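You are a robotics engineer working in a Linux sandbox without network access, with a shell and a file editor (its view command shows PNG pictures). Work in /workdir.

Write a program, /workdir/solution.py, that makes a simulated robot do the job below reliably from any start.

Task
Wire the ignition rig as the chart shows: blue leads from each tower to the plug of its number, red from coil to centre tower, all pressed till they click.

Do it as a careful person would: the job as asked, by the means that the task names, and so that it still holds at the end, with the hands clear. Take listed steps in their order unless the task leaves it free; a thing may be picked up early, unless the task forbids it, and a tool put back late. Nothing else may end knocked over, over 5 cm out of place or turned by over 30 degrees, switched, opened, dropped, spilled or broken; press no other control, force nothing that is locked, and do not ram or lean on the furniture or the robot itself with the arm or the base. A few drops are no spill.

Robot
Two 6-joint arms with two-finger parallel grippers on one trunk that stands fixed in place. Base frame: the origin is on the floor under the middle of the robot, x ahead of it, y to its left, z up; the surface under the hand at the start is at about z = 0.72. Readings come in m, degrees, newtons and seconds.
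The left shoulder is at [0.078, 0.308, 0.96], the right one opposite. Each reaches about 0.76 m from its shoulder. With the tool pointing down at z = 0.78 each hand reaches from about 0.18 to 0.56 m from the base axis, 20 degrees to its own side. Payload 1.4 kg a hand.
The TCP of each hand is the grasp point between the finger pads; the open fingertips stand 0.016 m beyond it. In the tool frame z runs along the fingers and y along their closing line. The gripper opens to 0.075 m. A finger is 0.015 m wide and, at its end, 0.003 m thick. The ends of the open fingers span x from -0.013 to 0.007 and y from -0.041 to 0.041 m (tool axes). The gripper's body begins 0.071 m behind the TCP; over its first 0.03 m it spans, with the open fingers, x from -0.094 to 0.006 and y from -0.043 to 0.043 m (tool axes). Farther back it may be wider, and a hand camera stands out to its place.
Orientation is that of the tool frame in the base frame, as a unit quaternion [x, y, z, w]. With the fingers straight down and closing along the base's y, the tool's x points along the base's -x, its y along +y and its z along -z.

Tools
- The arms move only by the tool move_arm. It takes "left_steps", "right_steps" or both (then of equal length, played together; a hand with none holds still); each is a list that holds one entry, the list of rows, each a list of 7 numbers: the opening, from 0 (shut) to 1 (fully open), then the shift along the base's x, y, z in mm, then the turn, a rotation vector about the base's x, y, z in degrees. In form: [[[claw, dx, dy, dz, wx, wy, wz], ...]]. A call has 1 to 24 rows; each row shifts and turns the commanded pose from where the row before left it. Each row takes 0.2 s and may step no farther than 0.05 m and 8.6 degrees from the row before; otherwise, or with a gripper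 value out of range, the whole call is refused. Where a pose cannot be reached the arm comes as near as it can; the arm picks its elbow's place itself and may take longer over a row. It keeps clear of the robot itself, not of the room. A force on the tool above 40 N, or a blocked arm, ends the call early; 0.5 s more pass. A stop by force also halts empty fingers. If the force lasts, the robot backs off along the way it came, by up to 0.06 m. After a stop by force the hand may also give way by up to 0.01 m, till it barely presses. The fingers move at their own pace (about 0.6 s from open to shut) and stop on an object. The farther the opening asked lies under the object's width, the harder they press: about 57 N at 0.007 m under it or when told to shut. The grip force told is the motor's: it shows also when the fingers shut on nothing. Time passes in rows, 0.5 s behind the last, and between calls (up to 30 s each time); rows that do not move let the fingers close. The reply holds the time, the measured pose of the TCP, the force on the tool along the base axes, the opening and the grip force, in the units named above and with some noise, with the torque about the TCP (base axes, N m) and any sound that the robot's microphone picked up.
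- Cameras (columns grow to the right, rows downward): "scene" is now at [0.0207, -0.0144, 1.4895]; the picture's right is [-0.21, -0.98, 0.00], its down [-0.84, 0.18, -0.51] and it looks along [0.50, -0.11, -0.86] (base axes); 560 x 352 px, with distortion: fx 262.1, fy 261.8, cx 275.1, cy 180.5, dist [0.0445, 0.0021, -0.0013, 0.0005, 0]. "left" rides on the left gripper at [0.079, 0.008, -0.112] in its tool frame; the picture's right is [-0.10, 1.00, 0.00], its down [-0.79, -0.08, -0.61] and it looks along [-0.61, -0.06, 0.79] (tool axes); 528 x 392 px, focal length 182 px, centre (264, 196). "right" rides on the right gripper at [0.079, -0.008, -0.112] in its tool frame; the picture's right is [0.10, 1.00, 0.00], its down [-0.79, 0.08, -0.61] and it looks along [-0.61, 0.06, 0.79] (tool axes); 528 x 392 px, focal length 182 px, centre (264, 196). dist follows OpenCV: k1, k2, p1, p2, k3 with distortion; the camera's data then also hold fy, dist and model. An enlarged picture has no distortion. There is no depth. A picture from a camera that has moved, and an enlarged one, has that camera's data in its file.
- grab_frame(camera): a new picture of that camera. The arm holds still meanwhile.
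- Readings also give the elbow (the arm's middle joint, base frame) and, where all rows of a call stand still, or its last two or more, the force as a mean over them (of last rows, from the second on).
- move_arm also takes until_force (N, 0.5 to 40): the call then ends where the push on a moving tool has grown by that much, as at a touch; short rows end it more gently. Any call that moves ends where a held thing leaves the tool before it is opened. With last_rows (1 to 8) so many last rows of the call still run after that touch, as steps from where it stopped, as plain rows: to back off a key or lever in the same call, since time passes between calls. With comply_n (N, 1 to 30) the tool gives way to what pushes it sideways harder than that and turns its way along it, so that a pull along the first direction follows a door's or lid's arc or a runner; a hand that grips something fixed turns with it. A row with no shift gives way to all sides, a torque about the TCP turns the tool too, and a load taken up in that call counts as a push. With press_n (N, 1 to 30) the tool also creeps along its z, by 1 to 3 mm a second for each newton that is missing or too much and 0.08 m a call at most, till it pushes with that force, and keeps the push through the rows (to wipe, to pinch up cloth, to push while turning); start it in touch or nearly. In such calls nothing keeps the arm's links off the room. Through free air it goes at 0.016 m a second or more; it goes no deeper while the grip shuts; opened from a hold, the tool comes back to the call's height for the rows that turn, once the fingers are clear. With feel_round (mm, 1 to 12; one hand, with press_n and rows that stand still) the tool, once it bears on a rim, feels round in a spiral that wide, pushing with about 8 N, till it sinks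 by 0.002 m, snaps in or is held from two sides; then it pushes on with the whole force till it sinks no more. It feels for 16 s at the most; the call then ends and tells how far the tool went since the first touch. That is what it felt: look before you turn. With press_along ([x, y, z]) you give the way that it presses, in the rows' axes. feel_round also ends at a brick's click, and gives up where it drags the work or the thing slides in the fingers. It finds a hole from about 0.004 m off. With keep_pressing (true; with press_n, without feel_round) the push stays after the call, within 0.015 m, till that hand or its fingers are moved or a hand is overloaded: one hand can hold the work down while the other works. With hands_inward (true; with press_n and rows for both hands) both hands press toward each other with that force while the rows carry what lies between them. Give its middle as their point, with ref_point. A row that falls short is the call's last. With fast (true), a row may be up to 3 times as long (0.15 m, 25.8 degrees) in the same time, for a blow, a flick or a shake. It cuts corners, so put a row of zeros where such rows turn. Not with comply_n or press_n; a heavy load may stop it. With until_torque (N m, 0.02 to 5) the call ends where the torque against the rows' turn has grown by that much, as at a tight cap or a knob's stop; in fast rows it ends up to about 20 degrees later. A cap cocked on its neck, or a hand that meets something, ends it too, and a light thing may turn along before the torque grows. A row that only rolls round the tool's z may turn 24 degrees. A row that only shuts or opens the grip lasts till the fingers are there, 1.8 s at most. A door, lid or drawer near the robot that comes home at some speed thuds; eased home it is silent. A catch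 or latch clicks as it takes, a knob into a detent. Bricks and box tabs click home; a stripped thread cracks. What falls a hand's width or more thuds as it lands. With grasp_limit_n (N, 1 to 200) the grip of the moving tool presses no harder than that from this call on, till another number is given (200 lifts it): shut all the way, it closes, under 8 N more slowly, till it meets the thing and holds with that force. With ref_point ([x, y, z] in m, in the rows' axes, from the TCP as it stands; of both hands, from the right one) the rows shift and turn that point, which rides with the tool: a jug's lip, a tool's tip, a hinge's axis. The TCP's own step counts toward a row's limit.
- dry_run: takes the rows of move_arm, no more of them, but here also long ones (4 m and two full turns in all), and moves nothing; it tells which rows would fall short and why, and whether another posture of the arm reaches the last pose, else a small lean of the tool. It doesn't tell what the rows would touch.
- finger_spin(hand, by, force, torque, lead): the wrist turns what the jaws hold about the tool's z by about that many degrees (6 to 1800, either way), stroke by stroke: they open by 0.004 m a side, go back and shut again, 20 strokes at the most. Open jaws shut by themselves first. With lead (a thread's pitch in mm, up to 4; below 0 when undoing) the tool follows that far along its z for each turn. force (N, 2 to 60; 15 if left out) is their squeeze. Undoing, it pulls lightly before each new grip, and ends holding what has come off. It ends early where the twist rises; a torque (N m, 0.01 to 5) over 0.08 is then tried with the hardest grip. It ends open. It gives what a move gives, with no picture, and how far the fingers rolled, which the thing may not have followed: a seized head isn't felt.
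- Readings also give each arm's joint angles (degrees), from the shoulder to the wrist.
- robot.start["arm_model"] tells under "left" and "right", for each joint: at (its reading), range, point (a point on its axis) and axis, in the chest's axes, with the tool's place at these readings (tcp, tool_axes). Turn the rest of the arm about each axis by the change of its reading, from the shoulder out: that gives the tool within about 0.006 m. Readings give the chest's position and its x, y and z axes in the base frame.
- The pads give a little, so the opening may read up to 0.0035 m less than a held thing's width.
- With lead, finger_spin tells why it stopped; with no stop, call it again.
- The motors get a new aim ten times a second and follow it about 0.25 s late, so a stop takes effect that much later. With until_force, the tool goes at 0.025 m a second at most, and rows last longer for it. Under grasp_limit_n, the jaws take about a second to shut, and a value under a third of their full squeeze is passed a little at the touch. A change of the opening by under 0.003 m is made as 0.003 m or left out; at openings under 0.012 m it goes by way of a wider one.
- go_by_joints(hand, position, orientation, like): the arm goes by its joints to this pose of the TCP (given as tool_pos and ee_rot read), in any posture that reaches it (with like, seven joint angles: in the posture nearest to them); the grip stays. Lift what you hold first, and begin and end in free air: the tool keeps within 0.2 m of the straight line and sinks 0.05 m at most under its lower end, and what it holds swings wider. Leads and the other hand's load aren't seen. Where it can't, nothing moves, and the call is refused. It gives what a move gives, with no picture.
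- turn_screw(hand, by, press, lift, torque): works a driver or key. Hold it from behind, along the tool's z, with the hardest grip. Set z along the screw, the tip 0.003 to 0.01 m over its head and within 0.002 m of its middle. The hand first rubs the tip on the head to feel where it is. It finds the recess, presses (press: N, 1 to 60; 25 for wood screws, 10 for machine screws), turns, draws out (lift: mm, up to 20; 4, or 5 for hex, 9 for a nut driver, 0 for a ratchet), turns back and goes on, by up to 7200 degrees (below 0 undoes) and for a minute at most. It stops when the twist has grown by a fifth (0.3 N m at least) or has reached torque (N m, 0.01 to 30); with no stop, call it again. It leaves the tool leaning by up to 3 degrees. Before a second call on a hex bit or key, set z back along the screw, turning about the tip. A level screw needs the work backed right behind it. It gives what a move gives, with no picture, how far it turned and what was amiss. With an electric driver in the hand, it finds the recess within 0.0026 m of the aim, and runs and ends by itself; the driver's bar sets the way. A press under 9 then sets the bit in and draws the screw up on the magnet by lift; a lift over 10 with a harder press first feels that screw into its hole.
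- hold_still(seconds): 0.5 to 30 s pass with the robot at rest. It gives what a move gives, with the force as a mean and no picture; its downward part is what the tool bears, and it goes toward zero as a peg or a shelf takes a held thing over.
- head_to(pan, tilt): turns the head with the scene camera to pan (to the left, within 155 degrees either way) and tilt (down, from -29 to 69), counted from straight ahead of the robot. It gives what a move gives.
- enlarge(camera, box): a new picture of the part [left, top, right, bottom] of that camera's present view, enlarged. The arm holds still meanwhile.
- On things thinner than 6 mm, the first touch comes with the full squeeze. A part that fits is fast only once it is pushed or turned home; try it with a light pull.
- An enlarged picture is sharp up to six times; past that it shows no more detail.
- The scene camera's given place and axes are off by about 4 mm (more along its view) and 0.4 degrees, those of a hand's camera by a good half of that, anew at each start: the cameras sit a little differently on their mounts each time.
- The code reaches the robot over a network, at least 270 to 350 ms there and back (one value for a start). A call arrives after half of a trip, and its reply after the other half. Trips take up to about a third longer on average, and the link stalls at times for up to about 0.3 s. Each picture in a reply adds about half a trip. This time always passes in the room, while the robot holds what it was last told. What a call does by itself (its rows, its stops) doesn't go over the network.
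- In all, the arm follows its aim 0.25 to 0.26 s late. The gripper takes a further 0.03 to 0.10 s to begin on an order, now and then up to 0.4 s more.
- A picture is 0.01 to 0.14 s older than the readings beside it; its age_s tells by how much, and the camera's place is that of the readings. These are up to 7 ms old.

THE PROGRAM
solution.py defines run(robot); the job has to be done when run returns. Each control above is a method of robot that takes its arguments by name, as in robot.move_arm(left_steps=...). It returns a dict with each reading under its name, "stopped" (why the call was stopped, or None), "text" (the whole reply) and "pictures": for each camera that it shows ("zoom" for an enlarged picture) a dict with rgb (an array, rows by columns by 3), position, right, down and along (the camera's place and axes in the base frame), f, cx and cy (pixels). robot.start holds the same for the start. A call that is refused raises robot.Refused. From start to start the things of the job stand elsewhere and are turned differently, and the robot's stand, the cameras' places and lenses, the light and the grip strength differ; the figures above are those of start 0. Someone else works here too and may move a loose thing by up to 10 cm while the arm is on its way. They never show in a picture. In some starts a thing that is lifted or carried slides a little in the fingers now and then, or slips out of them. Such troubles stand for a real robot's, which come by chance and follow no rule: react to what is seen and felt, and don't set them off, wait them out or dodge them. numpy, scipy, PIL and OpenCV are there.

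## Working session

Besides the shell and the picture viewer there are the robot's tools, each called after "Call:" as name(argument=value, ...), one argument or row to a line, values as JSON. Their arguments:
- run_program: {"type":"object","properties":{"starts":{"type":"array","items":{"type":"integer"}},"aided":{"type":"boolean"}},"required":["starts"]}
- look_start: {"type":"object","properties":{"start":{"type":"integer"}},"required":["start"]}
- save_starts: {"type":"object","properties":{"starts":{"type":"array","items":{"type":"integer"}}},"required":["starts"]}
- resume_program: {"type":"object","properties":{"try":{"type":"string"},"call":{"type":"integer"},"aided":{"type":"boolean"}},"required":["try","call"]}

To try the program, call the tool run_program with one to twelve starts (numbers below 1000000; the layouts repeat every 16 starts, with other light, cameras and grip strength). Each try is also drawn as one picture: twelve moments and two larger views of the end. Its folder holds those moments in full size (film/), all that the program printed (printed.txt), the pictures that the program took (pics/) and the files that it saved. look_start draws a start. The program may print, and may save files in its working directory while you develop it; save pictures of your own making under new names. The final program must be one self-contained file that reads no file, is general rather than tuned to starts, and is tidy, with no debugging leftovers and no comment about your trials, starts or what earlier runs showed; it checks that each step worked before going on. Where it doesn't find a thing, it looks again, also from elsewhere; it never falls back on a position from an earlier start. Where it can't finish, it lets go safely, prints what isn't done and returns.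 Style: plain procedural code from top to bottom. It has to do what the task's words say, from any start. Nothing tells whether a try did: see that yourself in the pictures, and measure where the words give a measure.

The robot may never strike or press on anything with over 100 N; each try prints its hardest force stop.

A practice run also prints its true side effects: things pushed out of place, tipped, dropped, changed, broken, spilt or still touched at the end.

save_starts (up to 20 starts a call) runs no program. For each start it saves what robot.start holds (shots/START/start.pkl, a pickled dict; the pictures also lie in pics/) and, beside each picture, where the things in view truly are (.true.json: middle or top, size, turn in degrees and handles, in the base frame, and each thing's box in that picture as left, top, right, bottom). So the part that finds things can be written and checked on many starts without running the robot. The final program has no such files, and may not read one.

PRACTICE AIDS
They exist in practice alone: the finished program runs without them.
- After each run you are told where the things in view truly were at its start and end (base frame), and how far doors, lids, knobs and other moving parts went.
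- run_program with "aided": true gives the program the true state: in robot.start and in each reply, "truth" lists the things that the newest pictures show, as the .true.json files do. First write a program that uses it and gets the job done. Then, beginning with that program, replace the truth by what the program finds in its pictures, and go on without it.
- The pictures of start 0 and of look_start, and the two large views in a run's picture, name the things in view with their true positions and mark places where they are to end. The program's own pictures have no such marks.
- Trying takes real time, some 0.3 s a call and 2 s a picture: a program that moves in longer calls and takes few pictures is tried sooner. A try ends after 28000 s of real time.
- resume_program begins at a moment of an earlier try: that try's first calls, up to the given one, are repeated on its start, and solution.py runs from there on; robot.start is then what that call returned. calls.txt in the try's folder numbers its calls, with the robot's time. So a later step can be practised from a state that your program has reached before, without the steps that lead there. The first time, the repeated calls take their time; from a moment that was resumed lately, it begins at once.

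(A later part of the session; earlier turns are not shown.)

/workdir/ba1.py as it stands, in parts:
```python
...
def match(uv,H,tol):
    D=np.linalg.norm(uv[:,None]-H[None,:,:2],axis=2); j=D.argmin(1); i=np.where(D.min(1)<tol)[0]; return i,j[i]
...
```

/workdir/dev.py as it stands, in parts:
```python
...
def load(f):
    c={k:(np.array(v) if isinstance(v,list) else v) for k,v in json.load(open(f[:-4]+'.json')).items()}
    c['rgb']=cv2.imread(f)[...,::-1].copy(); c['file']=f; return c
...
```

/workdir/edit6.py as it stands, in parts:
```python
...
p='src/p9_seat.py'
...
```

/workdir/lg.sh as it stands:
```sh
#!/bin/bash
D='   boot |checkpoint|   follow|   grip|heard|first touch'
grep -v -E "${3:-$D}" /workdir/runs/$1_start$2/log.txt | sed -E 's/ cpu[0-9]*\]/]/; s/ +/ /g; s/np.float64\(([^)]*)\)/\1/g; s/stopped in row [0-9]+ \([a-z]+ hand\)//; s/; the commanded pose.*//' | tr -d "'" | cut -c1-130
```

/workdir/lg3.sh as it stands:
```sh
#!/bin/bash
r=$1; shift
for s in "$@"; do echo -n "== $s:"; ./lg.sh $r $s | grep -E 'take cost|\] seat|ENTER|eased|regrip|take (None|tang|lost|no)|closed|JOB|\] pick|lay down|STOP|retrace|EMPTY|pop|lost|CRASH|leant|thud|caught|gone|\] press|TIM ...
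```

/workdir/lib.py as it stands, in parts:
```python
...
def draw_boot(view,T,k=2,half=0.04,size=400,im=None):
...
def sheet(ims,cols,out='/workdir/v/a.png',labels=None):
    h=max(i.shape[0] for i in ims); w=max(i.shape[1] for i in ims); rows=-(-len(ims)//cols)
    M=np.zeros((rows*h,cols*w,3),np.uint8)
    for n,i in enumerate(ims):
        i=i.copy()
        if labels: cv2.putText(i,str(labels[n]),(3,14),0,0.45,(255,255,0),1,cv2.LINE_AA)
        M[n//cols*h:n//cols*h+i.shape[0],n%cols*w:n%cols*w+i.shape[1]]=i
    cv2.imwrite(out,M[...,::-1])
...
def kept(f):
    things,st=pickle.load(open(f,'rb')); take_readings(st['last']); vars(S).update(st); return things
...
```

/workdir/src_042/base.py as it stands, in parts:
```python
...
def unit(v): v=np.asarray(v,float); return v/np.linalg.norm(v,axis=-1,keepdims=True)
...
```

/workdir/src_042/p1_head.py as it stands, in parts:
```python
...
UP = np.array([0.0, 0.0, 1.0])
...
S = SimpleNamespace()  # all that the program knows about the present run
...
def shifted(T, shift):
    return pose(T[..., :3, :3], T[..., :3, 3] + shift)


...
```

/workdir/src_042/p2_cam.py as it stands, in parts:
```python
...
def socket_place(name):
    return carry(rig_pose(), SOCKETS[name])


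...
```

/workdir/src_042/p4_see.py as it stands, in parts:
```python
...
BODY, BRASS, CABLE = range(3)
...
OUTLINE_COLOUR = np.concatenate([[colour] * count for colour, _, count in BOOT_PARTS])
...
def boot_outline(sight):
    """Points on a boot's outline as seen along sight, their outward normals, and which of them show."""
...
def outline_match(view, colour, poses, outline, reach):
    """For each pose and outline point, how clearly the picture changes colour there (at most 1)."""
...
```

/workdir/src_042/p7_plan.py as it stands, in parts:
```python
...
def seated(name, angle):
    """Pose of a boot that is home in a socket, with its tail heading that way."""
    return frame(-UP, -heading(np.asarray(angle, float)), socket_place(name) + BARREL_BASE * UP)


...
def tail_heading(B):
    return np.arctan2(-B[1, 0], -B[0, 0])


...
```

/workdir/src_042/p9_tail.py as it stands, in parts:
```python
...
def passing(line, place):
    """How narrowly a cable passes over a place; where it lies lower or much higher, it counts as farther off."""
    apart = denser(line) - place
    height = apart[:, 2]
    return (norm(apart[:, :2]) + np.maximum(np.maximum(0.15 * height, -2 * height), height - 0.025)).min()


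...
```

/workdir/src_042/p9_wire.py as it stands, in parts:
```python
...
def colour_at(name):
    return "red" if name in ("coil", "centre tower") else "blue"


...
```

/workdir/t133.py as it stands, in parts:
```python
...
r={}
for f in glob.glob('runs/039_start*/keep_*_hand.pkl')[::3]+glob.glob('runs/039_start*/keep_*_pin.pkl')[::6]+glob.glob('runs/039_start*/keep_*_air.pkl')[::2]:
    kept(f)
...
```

View /workdir/v/a.png

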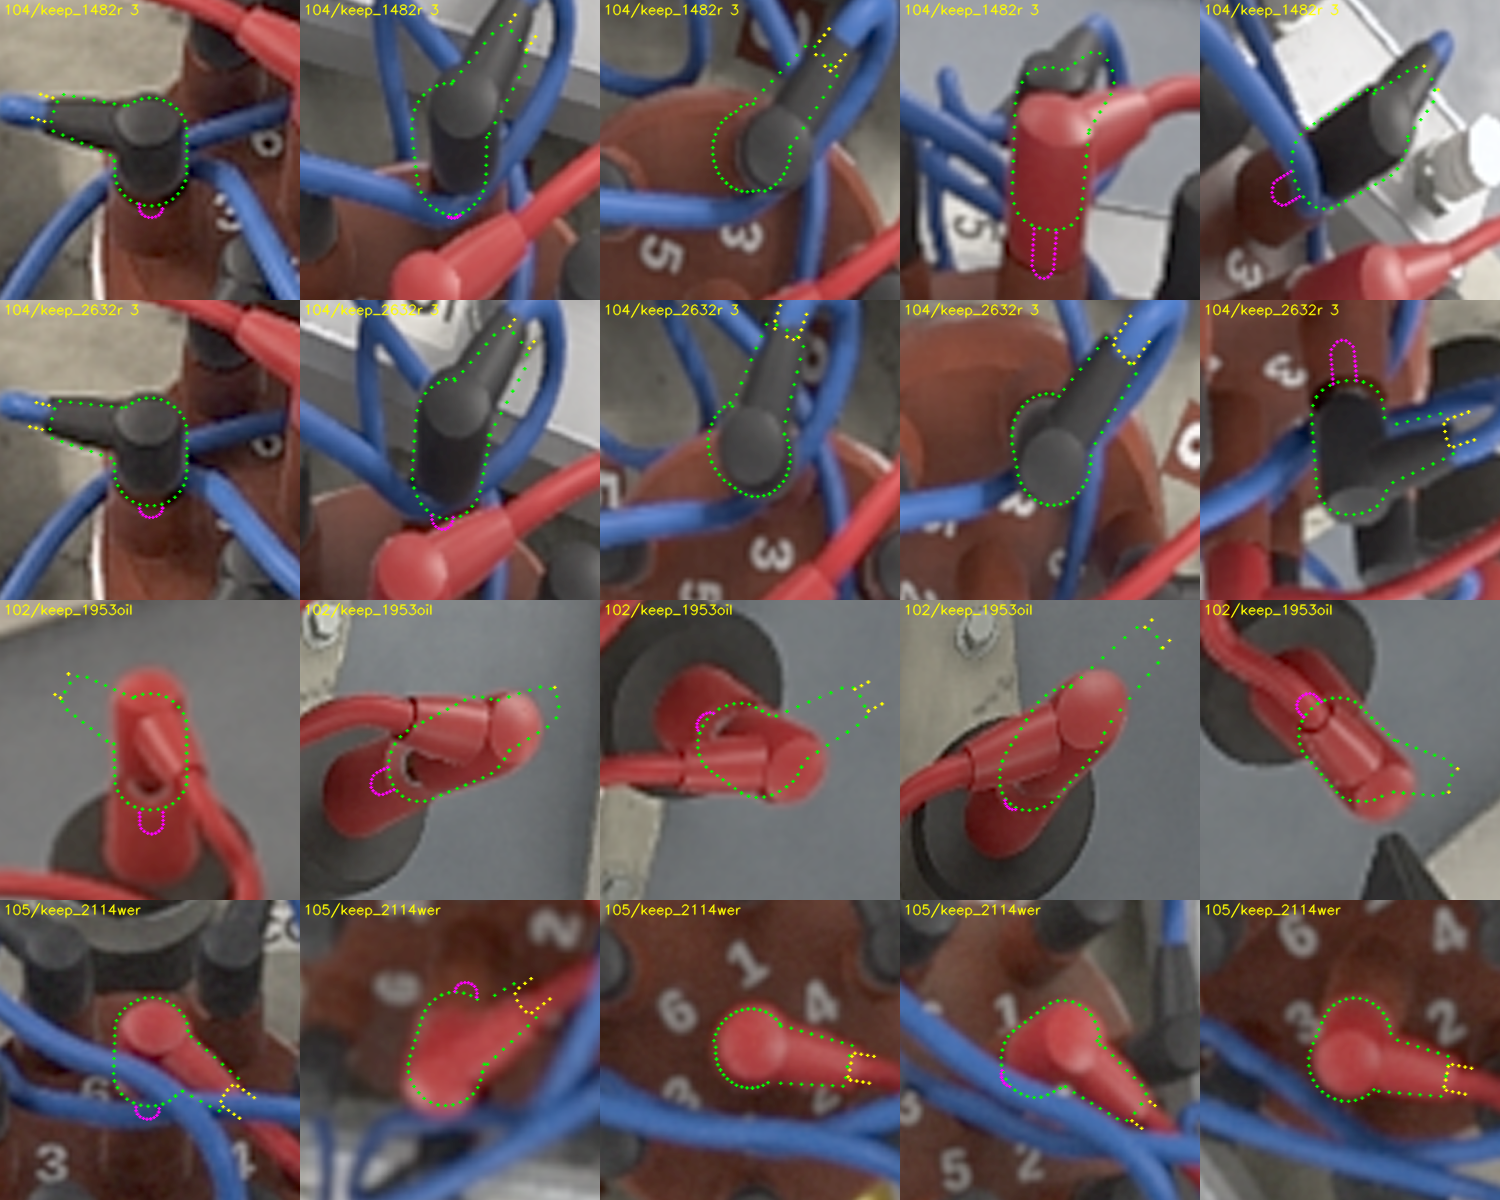

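```bash
cd /workdir; cat > t149.py <<'E'
from lib import *
H=np.array([-0.002,0,0.002,0.004,0.006,0.008,0.010])
def scores(views,name,B):
    ang=tail_heading(B)+np.radians([-10,-5,0,5,10])
    base=seated(name,ang)
    sh=np.array([[x,y,0] for x in (-0.001,0,0.001) for y in (-0.001,0,0.001)])
    P=shifted(base[None,:,None],H[:,None,None,None]*UP+sh[None,None])
    flat=P.reshape(-1,4,4); out=[]
    for v in views:
        pts,nr,shown=boot_outline(unit(B[:3,3]-v.T[:3,3])@B[:3,:3])
        m=outline_match(v,colour_at(name),flat,(pts,nr,shown&(OUTLINE_COLOUR==BODY)),0.0012)
        o=[]
        for zmax in (9,0.008,0.003):
            w=shown&(OUTLINE_COLOUR==BODY)&(pts[:,2]<zmax)
            o.append((m@w/w.sum()).reshape(P.shape[:3]).max(2))
        out.append(o)
    return np.array(out) # view,variant,h,angle
res=[]
for d in sys.argv[2:]:
    for f in sorted(glob.glob(f'runs/{d}/keep_*_rig.pkl')):
        views,lines=kept(f)
        for name,B in S.plugged.items():
            res.append((f[5:],name,scores(views,name,B)))
pickle.dump(res,open(sys.argv[1],'wb'))
E
(timeout 400 python3 t149.py t149a.pkl 042_start{96,97,98,99,100,101,102,103,104,105,106,107} >/dev/null 2>t149.err &) ; ./lg3.sh 042 106 | fold -w 200 | tail -22
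```

```text
== 106: @64 pick R blue -0.1 [0.05 0.13 0.78] @73 JOB1 @89 take tangled lay @137 pick L blue 2.4 [0.08 0.29 0.75] @147 JOB1 t0.0  OK @196 take tangled lay lay @240 pick R blue 4.4 [ 0.03 -0.26 0.76] @
249 JOB1 t2.6  OK t5.2 t8.9g t4.0  OK @340 LT1 -100,-10 4.0 l-52 ETeT @359 RP1 -100,-10 3.2 l41 ETeF p0.8 @423 pick L red 3.6 [0.12 0.34 0.74] @432 JOB, t1.9   OK t6.9 tinf t5.6  OK @533 Rcoil -50,-50
 5.5 l1 ETeF p.2 @588 regrip L T 3.9 [161 8 -17.] [50 10.] [-1 0 -0.2]    @639 regripped [161 8 -17.] 0.0094 @639 regrip L T 3.6 [161 8 -17.] [50 10.] [-1 0 -0.2] closed 0.0 closed 0.0 closed 0.0 @669
 regripped [161 8 -17.] 0.0094 @669 regrip L T 3.8 [161 8 -17.] [50 10.] [-1 0 -0.2] closed 0.0 closed 0.0 closed 0.0 @698 regripped [161 8 -17.] 0.0094  t0.2  OK @779 Lcentre T-50,-50 1.7 l28 ETeF p0
.5 @815 Rcoil -50,-50 1.4 l1 ETeF p.4 @884 pick L blue 2.0 [0.1 0.25 0.77] @893 JOB2 t0.2  OK t7.7g t5.6 t7.2 t4.7  OK @996 RP2 -150,-100 5.9 l-28 ETeF p1.4 @1050 regrip L T 1.8 [-23 7 3.] [-20 20.] [
-0.2 0.8 -0.6] closed 0.0062  @1083 regripped [-20 -32 2.] 0.0101 @1085 LT2 -150,-100 1.7 l-20 ETeF p0.7 @1140 pick L blue 1.0 [0.05 0.2 0.74] @1150 JOB5 t2.8  OK t4.9g t4.3  OK @1237 RT5 -140,170 6.6
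 l-31 @1246 regrip R F 1.5 [-43 17 -6.] [10 20.] [-0.6 0 -0.8] closed 0.0059 closed 0.0086  @1285 regripped [ 8 -21 -1.] 0.0105 t3.1g t3.1  OK @1333 LP5 50,100 2.4 l37 ETeF p1.7 @1374 STOP  43 N p0.8 
@1398 RT5 50,100 1.7 l8 ETeT @1463 pick L blue 0.1 [0.16 0.22 0.75] @1476 JOB6 t1.3  OK t2.9g t0.9  OK @1547 RT6 -20,20 2.0 l-31 EF FAILTF @1561 RT6 10,50 5.8 l-41 EF FAILTF @1577 LP6 -10,-10 8.0 l33 
ETeF p0.6 @1613 regrip R T 0.6 [-42 -23 8.] [ 0 20.] [-0.7 -0.3 -0.6] closed 0.0059   @1652 regripped [ -0 -30 0.] 0.0094 @1654 RT6 -10,-10 4.3 l-0 ETeF p0.2 @1707 pick R blue 1.3 [ 0.15 -0.2 0.76] @1
715 JOB3 t1.2  OK t2.6  OK @1790 RP3 10,-10 2.2 l-61 FAILTT retrace 684 688 @1791 STOP  40 N @1793 STOP  43 N retrace 95 211 t3.5g t0.8  OK @1840 RP3 10,20 5.0 l-42 ETeF p0.8 @1879 LT3 10,20 1.3 l9 @1
881 regrip L T 0.8 [ -1 -15 -1.] [20 20.] [-0.8 0.4 -0.4] closed 0.0062  @1912 regripped [ 28 -31 -3.] 0.0109 @1913 LT3 10,20 1.5 l28 EF FAILTF @1935 LT3 -60,20 4.5 l38 EF FAILTF @1952 regrip L T 0.7 
[ 40 -48 -11.] [20 20.] [-0.5 0.6 -0.6] closed 0.0062  @1979 regripped [ 20 -30 -4.] 0.0105 @1980 LT3 20,20 5.0 l20 EF FAILTF @2040 JOB3 @2050 STOP : the arm was blocked closed 0.0078  @2094 STOP  41 
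N @2095 STOP  40 N  t3.7g t1.6  OK @2177 LT3 -120,-90 8.0 l-20 ETeT @2195 RP3 -120,-90 2.5 l-9 ETeF p0.3 @2250 pick R blue 0.0 [ 0.15 -0.25 0.78] @2262 JOB4 t1.8  OK t0.9  OK @2332 RT4 -120,-10 2.4 l-
51 EF FAILTF @2352 RT4 -110,-70 3.9 l-47 EF FAILTF @2420 LP4 -150,60 9.2 l-44 ETeT @2455 regrip R T 0.8 [-43 1 1.] [-30 10.] [-0.7 0.3 -0.6] @2478 regripped [-44 -2 2.] 0.0097 @2479 RT4 -150,-10 6.6 l
-44 @2514 STOP : the arm was blocked EF FAILTF @2520 RT4 -150,-40 10.2 l-45 EF FAILTF @2581 regrip R T 0.8 [-45 1 0.] [-10 30.] [-0.7 0.3 -0.6] closed 0.0059  @2621 regripped [-16 -25 3.] 0.0097 @2622
 RT4 -150,-70 9.6 l-16 EF FAILTF @2642 RT4 -150,-10 12.2 l-14 EF FAILTF @2706 regrip R T 0.4 [ -7 -15 4.] [ 0 30.] [-0.4 -0.4 -0.8] closed 0.0066  @2737 regripped [ -3 -39 3.] 0.0097 @2738 RT4 -150,60
 7.9 l-3 @2749 STOP  48 N EF FAILTF @2755 RT4 -150,120 11.2 l0 EF FAILTF @2776 RT4 -150,-70 15.8 l2 EF FAILTF @2826 JOB4  @2851 STOP : the arm was blocked t4.0g t2.6  OK @2901 LP4 -160,120 18.6 l-45 E
TeF p1.0 @2937 regrip R T 1.0 [-41 17 -9.] [-30 10.] [-0.8 0 -0.6] closed 0.0059  @2969 regripped [-37 -14 2.] 0.0101 @2970 RT4 -160,-10 11.2 l-37 EF FAILTF @3025 regrip R T 0.7 [-43 -10 4.] [10 30.] 
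[-0.5 -0.2 -0.8] closed 0.0062  @3056 regripped [ 2 -34 -1.] 0.0094 @3058 RT4 -160,120 9.4 l2 EF FAILTF @3078 RT4 -160,-40 11.7 l3 EF FAILTF @3126 RT4 -160,60 14.0 l-1 @3133 STOP  44 N EF FAILTF @3138
 regrip R T 0.7 [ 1 -34 -3.] [-20 20.] [-0.5 -0.2 -0.8] closed 0.0059  @3171 regripped [-27 -27 6.] 0.0101 @3172 RT4 -160,-10 11.9 l-27 EF FAILTF @3228 RT4 -160,-70 15.5 l-31 TIME
```

```bash
cd /workdir; grep -n "JOB\|inspect\|COVERED\|ENTER\|  land\|\] seat\|drag\|SWIVEL\|lay down\|STOP" runs/042_start106/log.txt | sed -n '/tower 4, plug 4/,$p' | sed -E 's/ cpu[0-9]+//; s/ +/ /g' | cut -c1-150 | head -130
```

```text
1316:[2262 4162s] JOB ((tower 4, plug 4), blue)
1360:[2332 4311s] seat right tower 4 {left: -120.0, right: -10.0} cost 2.4 [-51. -0. -2.]
1367:[2345 4325s] land u -3.0 v -1.8 z -2.2 0.31 brass 1.0 [ 1.1 -4.5 -2.4] cover 15
1368:[2346 4327s] COVERED
1369:[2346 4327s] ENTER False
1372:[2351 4332s] seat failed True False [array([-1., 1., 1.]), array([ 1., 1., -0.])]
1375:[2352 4337s] seat right tower 4 {left: -110.0, right: -70.0} cost 3.9 [-47. 2. -2.]
1385:[2372 4356s] land u -3.4 v -0.8 z -3.8 0.43 brass 1.0 [-4.3 -1.5 -4.6] rim cover 0
1392:[2388 4375s] land u 1.6 v -1.1 z -1.6 0.58 brass 1.0 [ 1. -2.6 -3.2] cover 0
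1397:[2400 4390s] land u -2.5 v 2.9 z -1.6 0.56 brass 1.0 [-2.2 -0.5 -4.1] cover 3
1399:[2406 4399s] land u -3.5 v 0.8 z -4.6 0.41 brass 1.0 [-4.7 0.4 -5.5] rim cover 1
1402:[2412 4406s] ENTER False
1405:[2418 4411s] seat failed True False [array([ 2., -2., 0.]), array([-0., 1., -0.])]
1408:[2420 4420s] seat left plug 4 {left: -150.0, right: 60.0} cost 9.2 [-44. -20. 2.]
1413:[2428 4429s] land u -2.6 v 2.9 z -2.3 0.45 brass 1.0 [ 2.1 1.4 -3. ] cover 0
1416:[2436 4439s] land u -1.0 v -4.8 z -2.4 0.45 brass 1.0 [-4.6 4.7 -3.8] cover 0
1420:[2446 4452s] land u -8.8 v -0.2 z -10.6 0.36 brass 0.0 [ -0.4 4.2 -10.9] cover 0
1421:[2446 4452s] ENTER True
1440:[2479 4514s] seat right tower 4 {left: -150.0, right: -10.0} cost 6.6 [-44. -2. 2.]
1459:[2514 4545s] STOP : the arm was blocked; the commanded pose is now the measured one
1460:[2514 4545s] ENTER False
1463:[2519 4550s] seat failed True False [array([ 3., -1., -0.])]
1465:[2520 4554s] seat right tower 4 {left: -150.0, right: -40.0} cost 10.2 [-45. -2. 2.]
1470:[2529 4564s] land u 1.2 v 2.0 z 0.8 0.58 brass 1.0 [-1.1 2. -0.7] cover 0
1472:[2535 4572s] land u 1.3 v 1.9 z 0.5 0.59 brass 1.0 [ 0.1 0.4 -2.2] cover 1
1475:[2543 4583s] land u -7.0 v 1.4 z -3.2 0.44 brass 1.0 [-6. -1.8 -4.2] rim cover 0
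1479:[2553 4595s] land u -5.5 v 1.1 z -2.8 0.48 brass 1.0 [-4.6 -1.9 -4.1] rim cover 0
1483:[2563 4607s] land u -3.9 v 1.2 z -2.9 0.5 brass 1.0 [-2.9 -0.6 -4.2] rim cover 0
1487:[2573 4619s] land u -3.6 v -0.5 z -3.3 0.5 brass 1.0 [-1.3 -2. -4.9] rim cover 0
1489:[2576 4623s] ENTER False
1492:[2581 4628s] seat failed True False [array([ 1., 1., -1.])]
1512:[2622 4690s] seat right tower 4 {left: -150.0, right: -70.0} cost 9.6 [-16. -25. 3.]
1517:[2631 4699s] land u -0.2 v -2.3 z -4.4 0.45 brass 1.0 [-1.3 -2.9 -3.7] cover 13
1518:[2632 4701s] COVERED
1519:[2632 4701s] ENTER False
1526:[2641 4712s] seat failed True False [array([ 0., 1., -1.])]
1528:[2642 4716s] seat right tower 4 {left: -150.0, right: -10.0} cost 12.2 [-14. -18. 1.]
1533:[2651 4726s] land u 3.6 v 1.2 z 4.1 0.62 brass 1.0 [-0.7 0.3 3. ] cover 0
1537:[2661 4738s] land u 2.3 v 1.1 z 4.3 0.61 brass 1.0 [-1.8 -0.7 3.1] cover 0
1539:[2667 4746s] land u -1.4 v 0.3 z 3.9 0.55 brass 1.0 [-5.6 -2.6 2.8] cover 0
1544:[2679 4760s] land u -6.9 v 1.0 z 0.2 0.4 brass 1.0 [-8.1 -1.9 -0.1] rim cover 0
1555:[2701 4779s] ENTER False
1558:[2706 4783s] seat failed True False [array([-2., 2., -1.])]
1574:[2738 4834s] seat right tower 4 {left: -150.0, right: 60.0} cost 7.9 [ -3. -39. 3.]
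1581:[2749 4844s] STOP : the force on the tool passed its limit at 48 N (the readings are fro
1582:[2749 4844s] ENTER False
1585:[2754 4849s] seat failed True False [array([ 0., -1., -1.])]
1587:[2755 4853s] seat right tower 4 {left: -150.0, right: 120.0} cost 11.2 [ 0. -39. 3.]
1592:[2764 4863s] land u -13.0 v 0.1 z -5.8 0.18 brass 0.0 [ 2.1 -3.3 -5.8] cover 23
1593:[2765 4865s] COVERED
1594:[2765 4865s] ENTER False
1602:[2774 4877s] seat failed True False [array([ 1., -2., -0.])]
1604:[2776 4887s] seat right tower 4 {left: -150.0, right: -70.0} cost 15.8 [ 2. -38. 3.]
1609:[2785 4897s] land u 2.0 v 3.8 z -1.1 0.57 brass 1.0 [ 5.1 -3.2 -3.3] cover 3
1614:[2797 4911s] land u -7.6 v 1.6 z -4.1 0.27 brass 1.0 [ 0.9 1.9 -4.1] rim cover 31
1615:[2798 4913s] COVERED
1616:[2798 4913s] ENTER False
1619:[2802 4917s] seat failed True False [array([ 0., -0., -0.])]
1627:[2826 4980s] inspect [234, 294, 180, 252, 288, 306, 294, 192, 306, 288, 282, 276, 108] [] {t1: -115, p1: -14, cr: -45, cl: -110, p2: -95, t2: -13
1628:[2826 4980s] JOB ((tower 4, plug 4), blue)
1639:[2851 5025s] STOP : the arm was blocked; the commanded pose is now the measured one
1675:[2901 5125s] seat left plug 4 {left: -160.0, right: 120.0} cost 18.6 [-45. -2. -3.]
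1680:[2910 5135s] land u -3.5 v -0.1 z -4.0 0.45 brass 0.0 [ 0.3 4.3 -4.8] cover 0
1681:[2910 5135s] ENTER True
1710:[2970 5239s] seat right tower 4 {left: -160.0, right: -10.0} cost 11.2 [-37. -14. 2.]
1717:[2983 5252s] land u -0.5 v 0.8 z 0.5 0.54 brass 1.0 [-1.7 0. -1.4] cover 0
1719:[2989 5260s] land u -1.7 v -0.2 z -0.2 0.5 brass 1.0 [-2.7 -2. -1.7] cover 0
1722:[2997 5271s] land u 2.5 v -0.4 z 2.6 0.6 brass 1.0 [ 0.3 -2. -0.1] cover 0
1724:[3003 5279s] land u 0.1 v -1.4 z 1.7 0.58 brass 1.0 [-0.2 -4.6 -1.4] cover 0
1726:[3009 5288s] land u -0.5 v -1.6 z 2.0 0.57 brass 1.0 [-1.8 -3.8 -1. ] cover 0
1729:[3017 5299s] land u 5.1 v -0.0 z 4.0 0.64 brass 1.0 [ 0.9 -0.6 0.7] cover 0
1731:[3020 5302s] ENTER False
1734:[3025 5307s] seat failed True False [array([ 1., 0., -0.])]
1749:[3058 5363s] seat right tower 4 {left: -160.0, right: 120.0} cost 9.4 [ 2. -34. -1.]
1754:[3067 5374s] land u -2.5 v 0.8 z -1.0 0.05 brass 0.0 [ 0.1 -1.5 -1. ] cover 62
1755:[3068 5376s] COVERED
1756:[3068 5376s] ENTER False
1763:[3076 5386s] seat failed True False [array([1., 1., 0.])]
1765:[3078 5395s] seat right tower 4 {left: -160.0, right: -40.0} cost 11.7 [ 3. -32. -4.]
1770:[3087 5405s] land u 1.5 v 0.9 z 0.7 0.6 brass 1.0 [0.2 0.5 0.3] cover 0
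1772:[3093 5413s] land u 1.2 v 0.2 z 0.8 0.61 brass 1.0 [-0.4 0.4 -0.7] cover 0
1774:[3099 5422s] land u -1.2 v -0.3 z -1.3 0.51 brass 1.0 [-1.4 0.2 -2.3] cover 0
1776:[3105 5430s] land u -1.2 v -0.2 z -1.1 0.52 brass 1.0 [-1.7 0.9 -2.2] cover 0
1778:[3111 5439s] land u -0.2 v 1.0 z 1.0 0.57 brass 1.0 [-1.5 3.4 -1. ] cover 0
1780:[3117 5447s] land u -1.8 v 1.4 z -0.4 0.51 brass 1.0 [-1.2 2.5 -1.8] cover 0
1782:[3120 5450s] ENTER False
1785:[3125 5455s] seat failed True False [array([-0., 0., -0.])]
1787:[3126 5461s] seat right tower 4 {left: -160.0, right: 60.0} cost 14.0 [ -1. -32. -0.]
1792:[3133 5468s] STOP : the force on the tool passed its limit at 44 N (the readings are fro
1793:[3133 5468s] ENTER False
1796:[3138 5472s] seat failed True False [array([ 1., -0., 1.])]
1811:[3172 5527s] seat right tower 4 {left: -160.0, right: -10.0} cost 11.9 [-27. -27. 6.]
1818:[3185 5540s] land u -1.5 v -0.3 z -1.6 0.5 brass 1.0 [-0.8 -2. -2.6] cover 0
1820:[3191 5549s] land u -4.6 v -1.5 z -2.7 0.47 brass 1.0 [-3.2 -3.7 -3.7] rim cover 0
1823:[3199 5559s] land u 1.9 v 1.4 z 1.0 0.57 brass 1.0 [-0.5 0.1 -1.9] cover 0
1825:[3205 5568s] land u -3.0 v -0.7 z -2.3 0.44 brass 1.0 [-4. -2.7 -3.4] rim cover 0
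1828:[3213 5578s] land u 2.1 v 0.8 z 0.1 0.56 brass 1.0 [-0.6 -0.3 -3.1] cover 0
1830:[3219 5587s] land u 1.7 v 0.6 z 0.3 0.56 brass 1.0 [-1.3 -1.2 -2.5] cover 0
1832:[3222 5591s] ENTER False
1835:[3227 5596s] seat failed True False [array([ 0., -1., -0.])]
1838:[3228 5604s] seat right tower 4 {left: -160.0, right: -70.0} cost 15.5 [-31. -26. 8.]
```

```bash
cd /workdir; ls runs/042_start106/keep_*_pin.pkl | sed 's/.*keep_//; s/_pin.pkl//' | tr '\n' ' ' | tail -c 700; cat > t150.py <<'E'
from lib import *
ims=[];lab=[]
for n in (2388,2529,2651,2661,2785,2983,3017,3087,3111,3199):
    f=sorted(glob.glob('runs/042_start106/keep_%04d_pin.pkl'%n))
    if not f: continue
    view,B,found=kept(f[0])
    ims.append(draw_boot(view,B,half=0.04,size=360)); lab.append(n)
views,lines=kept(glob.glob('runs/042_start106/keep_2826_rig.pkl')[0])
for v in views:
    ims.append(draw_boot(v,seated('tower 4',np.radians(-10)),half=0.09,size=360)); lab.append('rig')
sheet(ims,5,labels=lab)
for n,l in lines.items(): print(n,len(l),round(passing(l,socket_place('tower 4')),4), np.degrees(tail_heading(S.plugged[n])).round())
E
python3 t150.py
```

```text
2441 2443 2446 2483 2485 2487 2489 2491 2493 2495 2497 2499 2501 2503 2505 2507 2509 2511 2513 2524 2526 2529 2532 2535 2538 2540 2543 2546 2548 2550 2553 2556 2558 2560 2563 2566 2568 2570 2573 2576 2626 2628 2631 2646 2648 2651 2654 2656 2658 2661 2664 2667 2670 2672 2674 2676 2679 2682 2684 2686 2688 2690 2692 2694 2696 2698 2700 2742 2744 2746 2748 2759 2761 2764 2780 2782 2785 2788 2790 2792 2794 2797 2905 2907 2910 2974 2976 2978 2980 2983 2986 2989 2992 2994 2997 3000 3003 3006 3009 3012 3014 3017 3020 3062 3064 3067 3082 3084 3087 3090 3093 3096 3099 3102 3105 3108 3111 3114 3117 3120 3130 3132 3176 3178 3180 3182 3185 3188 3191 3194 3196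 3199 3202 3205 3208 3210 3213 3216 3219 3222 tower 1 40 0.0188 -115.0
plug 1 50 0.0692 -15.0
tower 2 31 0.0439 -130.0
plug 2 43 0.1154 -95.0
plug 5 49 0.0833 30.0
tower 5 52 0.0899 70.0
plug 6 50 0.0827 -20.0
tower 6 33 0.0836 -15.0
coil 52 0.0338 -110.0
centre tower 49 0.0408 -45.0
tower 3 48 0.044 -105.0
plug 3 47 0.0439 -70.0
plug 4 19 0.1969 -155.0
```

View /workdir/v/a.png

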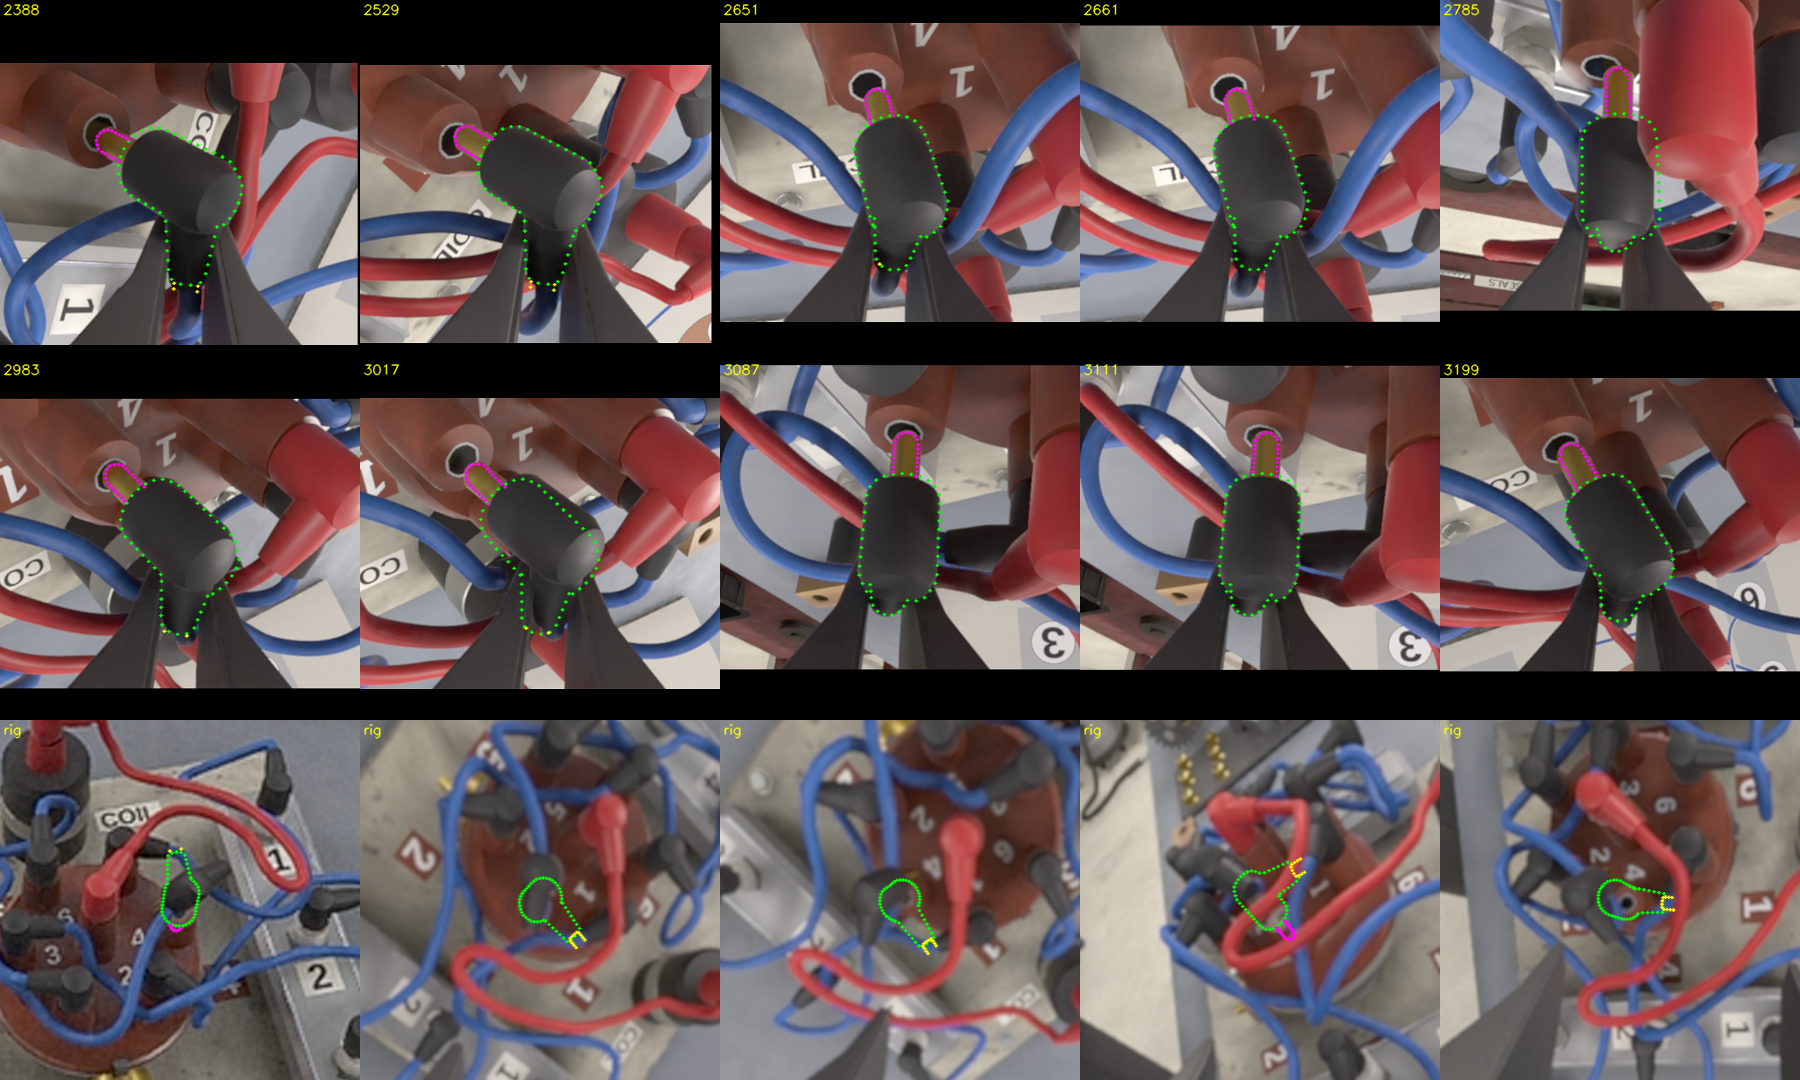

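```bash
cd /workdir; sed -n 181,282p runs/042_start104/log.txt | grep -v "follow\|checkpoint" | sed -E 's/ cpu[0-9]+//; s/ +/ /g' | cut -c1-140 | head -70; cat src/p9_swing.py | sed -n '/^def put_down/,$p'; cat t146.py; grep -n "^CABLE_LENGTH\|^STEP" src/*.py
```

```text
[360 757s] JOB ((tower 2, plug 2), blue)
[369 787s] boot 0.65 41
[369 787s] boot 0.62 44
[369 787s] boot 0.34 0
[369 787s] boot 0.31 0
[369 787s] boot 0.70 3
[369 787s] boot 0.29 0
[369 787s] boot 0.25 0
[369 787s] boot 0.28 0
[369 787s] boot 0.00 0
[369 787s] boot 0.23 0
[369 787s] boot 0.00 0
[369 787s] boot 0.01 0
[369 787s] boot 0.06 0
[369 787s] scan [(0.65, 240)] [222, 144] 
[370 787s] in the way 0.0
[370 787s] take cost 4.1 True [ 0. 30.]
[370 787s] way 71 0.0
[371 802s] way 446 0.008
[373 811s] way 474 0.008
[376 822s] way 488 0.009
[380 835s] boot 0.66 1
[380 835s] boot 0.68 49
[380 835s] boot 0.80 47
[380 835s] boot 0.77 49
[380 835s] boot 0.38 45
[380 835s] boot 0.28 0
[380 835s] boot 0.16 0
[380 835s] boot 0.16 0
[380 835s] scan [(0.8, 276), (0.77, 288)] [282, 120, 60, 42] 
[381 835s] in the way 0.0
[381 835s] take cost 3.5 False [-40. 20.]
[400 867s] closed 0.0097
[402 867s] grip right [0.66 0.55] [ 0.1 0.3 -0.2] [ 3. -0. -1.]
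[402 867s] plan cost 2.0
[402 867s] way 599 0.16
[402 867s] hand over cost 4.3 [-0. -0.33 -0.09] 0.33
[404 876s] way 599 0.056
[408 898s] take None
[415 910s] boot 0.84 40
[415 910s] boot 0.13 0
[415 910s] boot 0.14 0
[415 910s] boot 0.14 0
[415 910s] boot 0.84 40
[415 910s] boot 0.17 0
[415 910s] boot 0.07 0
[415 910s] boot 0.27 0
[415 910s] boot -0.10 0
[415 910s] boot -0.08 0
[415 910s] boot -0.17 0
[415 910s] boot -0.01 0
[415 910s] boot -0.12 0
[415 910s] boot -0.12 0
[415 910s] boot -0.06 0
[415 910s] scan [(0.84, 234)] [234] 
[416 910s] in the way 0.0
[416 910s] take cost 4.2 False [60. 10.]
[432 938s] closed 0.0105
[435 938s] grip left [0.61 0.49 0.54] [-0.2 -0.4 1. ] [-1. 4. -3.]
[435 938s] plan cost 6.0
[435 938s] take None
[435 938s] waits {left: 0.3, right: 0.5}
[435 938s] way 248 0.003
[436 948s] seat right plug 2 {left: -100.0, right: -70.0} cost 6.0 [-43. -19. 8.]
[439 948s] grip right [0.37 0.22 0.6 ] [ 0.1 -0.1 -0.2] [ 1. 1. -1.]
[440 951s] hover [0.5 0.9 0.4] [-1. -1. 4.] q3 151
[441 951s] pin [-1.3 1.6 24.6] read [-0.9 2.2 22.8] 0.71 0.58
[443 954s] pin [-2.7 1.6 6.1] read [-2.1 1.1 6.2] 0.59 0.56
[446 959s] land u -4.7 v -0.9 z -3.5 0.2 brass 0.0 [-0.9 -0.4 -3.5] rim cover 0
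[449 963s] pin [ 0.8 -0.7 5.1] read [ 0.4 -0.7 6.2] 0.65 0.56
def put_down(hand, anchor):
    """Let go of a lead that is plugged at its other end, or else lay it on the table."""
    if anchor is None:
        lay_down(hand)
    else:
        come_away(hand)
from lib import *
ims=[];lab=[]
for a in sys.argv[1:]:
    r,s,n=a.split(':')
    f=min(glob.glob(f'runs/{r}_start{s}/keep_*_air.pkl'),key=lambda f:abs(int(f.split('keep_')[1][:4])-int(n)))
    views,holder,colour=kept(f)
    for v in views:
        im=(255*(v.rgb/255.)**0.7).astype(np.uint8); c=project(v,tool(holder)[:3,3]); cv2.circle(im,tuple(c.astype(int)),4,(0,255,0),1)
        ims.append(cv2.resize(im,(440,327))); lab.append(a+v.camera)
sheet(ims,4,labels=lab)
src/p5_trace.py:6:CABLE_LENGTH = 0.3
src/p5_trace.py:7:STEP = 0.006
```

```bash
cd /workdir; cat > t151.py <<'E'
import glob,re,collections
seqs=[]
for f in sorted(glob.glob('runs/04[02]_start*/log.txt')):
    cur=''
    cov=False
    for l in open(f):
        if 'COVERED' in l: cov=True
        if '] JOB' in l:
            if cur: seqs.append((f[5:17],cur+'|'))
            cur=''
        m=re.search(r'\] seat (left|right) ',l)
        if m: cur+='S'; cov=False
        if 'ENTER False' in l: cur+='c' if cov else 'f'
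        if 'ENTER True' in l: cur+='T'
        if 'seat failed' in l: cur+='x'
        if '] regrip ' in l: cur+='r'
    seqs.append((f[5:17],cur+'|'))
for f,s in seqs:
    if s.count('f')+s.count('c')>=2: print(f,s.replace('S',' '))
print(len(seqs))
E
python3 t151.py; cat t149.err; ls t149a.pkl
```

```text
040_start84/  x fx xr fx fx T T|
040_start85/  T cx cx cx|
040_start87/ r fx T fx r T|
040_start88/  T cx cx T|
040_start88/  cx cxr T rr T|
040_start88/  cx cx cx|
040_start89/  cx T fx T|
040_start90/  fx fx T cx fxr x fx T T|
040_start90/  Tr cx fxr T|
040_start91/  cx Tx r fx T T|
040_start91/  cx fx  Tr cxr cx r fx Tr cxr|
040_start93/  cx cx Tr T|
040_start93/  fx Tr x r cx T|
040_start94/  fx T cxr T|
042_start100  fx fx Tr T|
042_start100  cx Trrr cx cx Trr cx cxr T|
042_start102  x xr fx Txr Tx fx Tr cxr T|
042_start102  cx cx Tr cx T|
042_start103  fx Tr fx fx cx|
042_start106  fx fx Tr T|
042_start106  x T r cx cxr fx|
042_start106  cx fx Tr fx fxr cx fxr fx cx cx|
042_start106  Tr fxr cx fx fxr fx |
042_start107  fx T fx T|
042_start107  fx fx Tr T|
042_start96/  Tr cx fx xr cxr T|
042_start96/  T cx cx T|
042_start97/  cx cx cx|
042_start98/  cx Tr cx T|
042_start98/  cx cx Tr T|
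042_start99/   Trr fx cx T|
180
t149a.pkl
```

```bash
cd /workdir; cat > t152.py <<'E'
import pickle,numpy as np
np.set_printoptions(precision=2,suppress=True,linewidth=200)
res=pickle.load(open('t149a.pkl','rb'))
for var in range(3):
    rows=[]
    for f,name,s in res:
        t=s[:,var].mean(0).max(1)
        rows.append((t[3:].max()-t[:2].max(),f,name,t))
    rows.sort(key=lambda r:-r[0])
    print('variant',var,len(rows),np.percentile([r[0] for r in rows],[1,10,50,90,95,99]))
    for r in rows[:22]: print('  %.3f'%r[0],r[1][9:-8],r[2],r[3])
E
python3 t152.py
```

```text
variant 0 954 [-0.28 -0.18 -0.1  -0.03 -0.01  0.08]
  0.209 100/keep_2659 plug 1 [0.33 0.44 0.55 0.62 0.64 0.63 0.56]
  0.203 100/keep_2178 plug 1 [0.26 0.33 0.43 0.5  0.53 0.53 0.48]
  0.162 100/keep_1469 plug 1 [0.36 0.47 0.58 0.63 0.59 0.54 0.47]
  0.155 100/keep_2792 plug 1 [0.27 0.36 0.47 0.52 0.51 0.47 0.37]
  0.139 104/keep_2034 tower 3 [0.31 0.37 0.47 0.51 0.5  0.45 0.38]
  0.118 104/keep_1482 tower 3 [0.31 0.37 0.45 0.49 0.44 0.37 0.31]
  0.111 104/keep_2274 tower 3 [0.39 0.48 0.56 0.59 0.58 0.52 0.43]
  0.106 100/keep_1241 plug 1 [0.38 0.44 0.53 0.54 0.49 0.43 0.37]
  0.089 102/keep_1953 coil [0.18 0.19 0.2  0.23 0.27 0.28 0.26]
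  0.083 104/keep_2521 tower 3 [0.4  0.45 0.49 0.53 0.49 0.37 0.29]
  0.079 104/keep_2390 tower 3 [0.4  0.49 0.55 0.57 0.54 0.47 0.4 ]
  0.073 104/keep_1923 tower 3 [0.34 0.38 0.41 0.44 0.45 0.45 0.38]
  0.055 105/keep_2114 centre tower [0.35 0.43 0.47 0.48 0.47 0.4  0.31]
  0.046 104/keep_1821 tower 3 [0.36 0.42 0.47 0.47 0.45 0.43 0.36]
  0.038 104/keep_1696 plug 1 [0.51 0.53 0.56 0.57 0.52 0.48 0.43]
  0.035 102/keep_2600 tower 3 [0.37 0.4  0.44 0.44 0.42 0.41 0.38]
  0.034 104/keep_2632 tower 3 [0.48 0.53 0.56 0.56 0.51 0.46 0.4 ]
  0.029 102/keep_2600 tower 5 [0.39 0.4  0.42 0.43 0.41 0.38 0.34]
  0.029 104/keep_2147 tower 3 [0.29 0.34 0.36 0.37 0.36 0.32 0.27]
  0.021 102/keep_1953 centre tower [0.72 0.74 0.78 0.76 0.63 0.45 0.33]
  0.018 96/keep_2110 centre tower [0.09 0.11 0.12 0.1  0.09 0.11 0.13]
  0.018 99/keep_2032 plug 1 [0.36 0.4  0.42 0.41 0.41 0.39 0.35]
variant 1 954 [-0.37 -0.24 -0.13 -0.04 -0.02  0.05]
  0.117 104/keep_2034 tower 3 [0.34 0.41 0.51 0.53 0.49 0.42 0.3 ]
  0.102 104/keep_1482 tower 3 [0.39 0.45 0.53 0.55 0.46 0.33 0.23]
  0.098 100/keep_1241 plug 1 [0.44 0.52 0.61 0.62 0.52 0.38 0.28]
  0.082 104/keep_2274 tower 3 [0.37 0.5  0.57 0.58 0.58 0.5  0.34]
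  0.078 100/keep_2792 plug 1 [0.37 0.44 0.51 0.52 0.5  0.43 0.32]
  0.075 100/keep_2659 plug 1 [0.51 0.58 0.63 0.65 0.65 0.59 0.45]
  0.073 102/keep_1953 coil [0.23 0.25 0.26 0.29 0.31 0.32 0.27]
  0.072 100/keep_2178 plug 1 [0.39 0.43 0.47 0.5  0.5  0.47 0.4 ]
  0.069 104/keep_2521 tower 3 [0.43 0.5  0.55 0.57 0.49 0.32 0.23]
  0.052 105/keep_2114 centre tower [0.43 0.53 0.56 0.58 0.58 0.5  0.35]
  0.048 104/keep_1923 tower 3 [0.41 0.46 0.49 0.51 0.5  0.47 0.39]
  0.047 104/keep_2390 tower 3 [0.47 0.58 0.63 0.63 0.6  0.5  0.39]
  0.046 102/keep_2600 centre tower [0.26 0.28 0.31 0.33 0.31 0.29 0.27]
  0.040 102/keep_2600 tower 3 [0.34 0.39 0.42 0.43 0.42 0.38 0.33]
  0.039 102/keep_2600 tower 5 [0.38 0.38 0.41 0.42 0.4  0.37 0.33]
  0.033 104/keep_2632 tower 3 [0.47 0.57 0.61 0.6  0.54 0.47 0.38]
  0.031 102/keep_1953 centre tower [0.65 0.68 0.72 0.71 0.59 0.41 0.27]
  0.023 99/keep_2032 centre tower [0.39 0.4  0.42 0.43 0.38 0.33 0.26]
  0.022 97/keep_1363 tower 1 [0.62 0.69 0.69 0.71 0.63 0.53 0.37]
  0.021 104/keep_2147 plug 2 [0.45 0.43 0.47 0.47 0.45 0.38 0.34]
  0.018 104/keep_1577 tower 3 [0.5  0.58 0.6  0.6  0.58 0.49 0.35]
  0.017 104/keep_2632 tower 1 [0.39 0.42 0.44 0.44 0.37 0.33 0.3 ]
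variant 2 954 [-0.42 -0.25 -0.14 -0.04 -0.02  0.05]
  0.127 104/keep_2034 tower 3 [0.33 0.39 0.49 0.52 0.48 0.41 0.3 ]
  0.112 104/keep_1482 tower 3 [0.39 0.45 0.53 0.56 0.45 0.32 0.22]
  0.093 100/keep_1241 plug 1 [0.44 0.51 0.61 0.61 0.49 0.35 0.25]
  0.088 104/keep_2521 tower 3 [0.41 0.5  0.56 0.58 0.5  0.3  0.21]
  0.084 104/keep_2274 tower 3 [0.36 0.49 0.56 0.57 0.57 0.48 0.32]
  0.082 100/keep_2792 plug 1 [0.36 0.44 0.5  0.52 0.49 0.43 0.3 ]
  0.079 100/keep_2178 plug 1 [0.38 0.41 0.46 0.49 0.49 0.46 0.38]
  0.076 100/keep_2659 plug 1 [0.5  0.57 0.62 0.64 0.64 0.58 0.42]
  0.067 102/keep_1953 coil [0.21 0.22 0.23 0.26 0.29 0.29 0.22]
  0.056 105/keep_2114 centre tower [0.42 0.53 0.56 0.58 0.59 0.49 0.33]
  0.050 102/keep_2600 tower 3 [0.32 0.38 0.42 0.43 0.43 0.39 0.33]
  0.046 104/keep_1923 tower 3 [0.42 0.47 0.49 0.52 0.51 0.46 0.37]
  0.045 102/keep_2600 centre tower [0.26 0.29 0.31 0.34 0.31 0.29 0.26]
  0.044 104/keep_2390 tower 3 [0.46 0.59 0.64 0.63 0.6  0.47 0.35]
  0.040 102/keep_2600 tower 5 [0.38 0.38 0.41 0.42 0.4  0.36 0.33]
  0.034 102/keep_1953 centre tower [0.64 0.68 0.71 0.71 0.58 0.39 0.25]
  0.030 104/keep_2147 plug 2 [0.45 0.43 0.48 0.48 0.45 0.38 0.34]
  0.024 97/keep_1363 tower 1 [0.61 0.68 0.69 0.71 0.63 0.52 0.35]
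  0.024 104/keep_2632 tower 3 [0.48 0.57 0.61 0.6  0.53 0.46 0.36]
  0.020 104/keep_2632 tower 1 [0.37 0.41 0.43 0.43 0.36 0.32 0.3 ]
  0.020 99/keep_2032 centre tower [0.39 0.4  0.42 0.42 0.38 0.31 0.24]
  0.016 100/keep_1469 plug 1 [0.46 0.53 0.57 0.54 0.49 0.45 0.33]
```

```bash
cd /workdir; cp -r src src_043pre; cat > t153.py <<'E'
from lib import *
import re
rows=[]
for d in sorted(glob.glob('runs/04[02]_start*')):
    pins=sorted(glob.glob(d+'/keep_*_pin.pkl')); nums=np.array([int(p.split('keep_')[1][:4]) for p in pins])
    cur=None
    for l in open(d+'/log.txt'):
        m=re.match(r'\[(\d+) .*\] seat (left|right) (.*) \{left: ([-\d.]+), right: ([-\d.]+)\}',l)
        if m: cur=dict(d=d[5:],n=int(m[1]),hand=m[2],name=m[3],ang=np.radians(float(m[4 if m[2]=='left' else 5])),lands=0,cov=False,zs=[]); continue
        if cur is None: continue
        if '  land u' in l: cur['lands']+=1; cur['zs'].append(float(re.search(r' z ([-\d.]+)',l)[1]))
        if 'COVERED' in l: cur['cov']=True
        if 'ENTER' in l:
            cur['ok']='True' in l
            k=np.searchsorted(nums,cur['n'])
            if k<len(nums) and nums[k]<=int(l[1:].split()[0]):
                kept(pins[k]); cur.update(held=S.held[cur['hand']],strands=S.strands,plugged=dict(S.plugged),B=seated(cur['name'],cur['ang']),cal=S.calibration)
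                rows.append(cur)
            cur=None
pickle.dump(rows,open('t153.pkl','wb')); print(len(rows))
E
time python3 t153.py; grep -n "def trace_from_boot" -A22 src/p5_trace.py
```

```text
487
159:def trace_from_boot(views, ridges, B):
160-    """The cable that leaves a boot's tail."""
161-    return follow(views, ridges, carry(B, TAIL_END), SIGHTS[SIGHTS @ B[:3, 0] < -0.8])
162-
163-
164-def find_boots(views, colour, region):
165-    """The boots in a region, each with the cable that leaves it. The pictures are shifted to agree on them."""
166-    turns = (frame(spread_directions(130), np.array([0.3, 0.5, 0.8]), np.zeros(3))[:, None, :3, :3]
167-             @ turn(2, np.radians(np.arange(0, 360, 20)))).reshape(-1, 3, 3)
168-    ridges = [ridge(view, colour) for view in views]
169-
170-    def fitted(start):
171-        B, shares, shifts = fit_boot(views, colour, start, np.array([0.003] * 3 + [0.2, 0.2, 0.3]))
172-        moved = [SimpleNamespace(**{**vars(view), "T": shifted(view.T, -shift)}) for view, shift in zip(views, shifts)]
173-        share = np.sort(shares)[-3:].mean()
174-        line = trace_from_boot(moved, ridges, B) if share > 0.35 else []
175-        return SimpleNamespace(pose=B, line=line, share=share, shifts=shifts * (shares > 0.4)[:, None], shares=shares,
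176-                               spots=np.array([project(view, B[:3, 3]) / view.scale for view in moved]),
177-                               merit=share + 0.15 * min(len(line) / 10, 1))
178-
179-    boots = []
180-    for pin in find_pins(views, colour, region)[:8]:
181-        if any(norm(carry(boot.pose, PIN_MIDDLE) - pin) < 0.015 for boot in boots):
real	0m2.320s
user	0m1.094s
sys	0m0.295s
```

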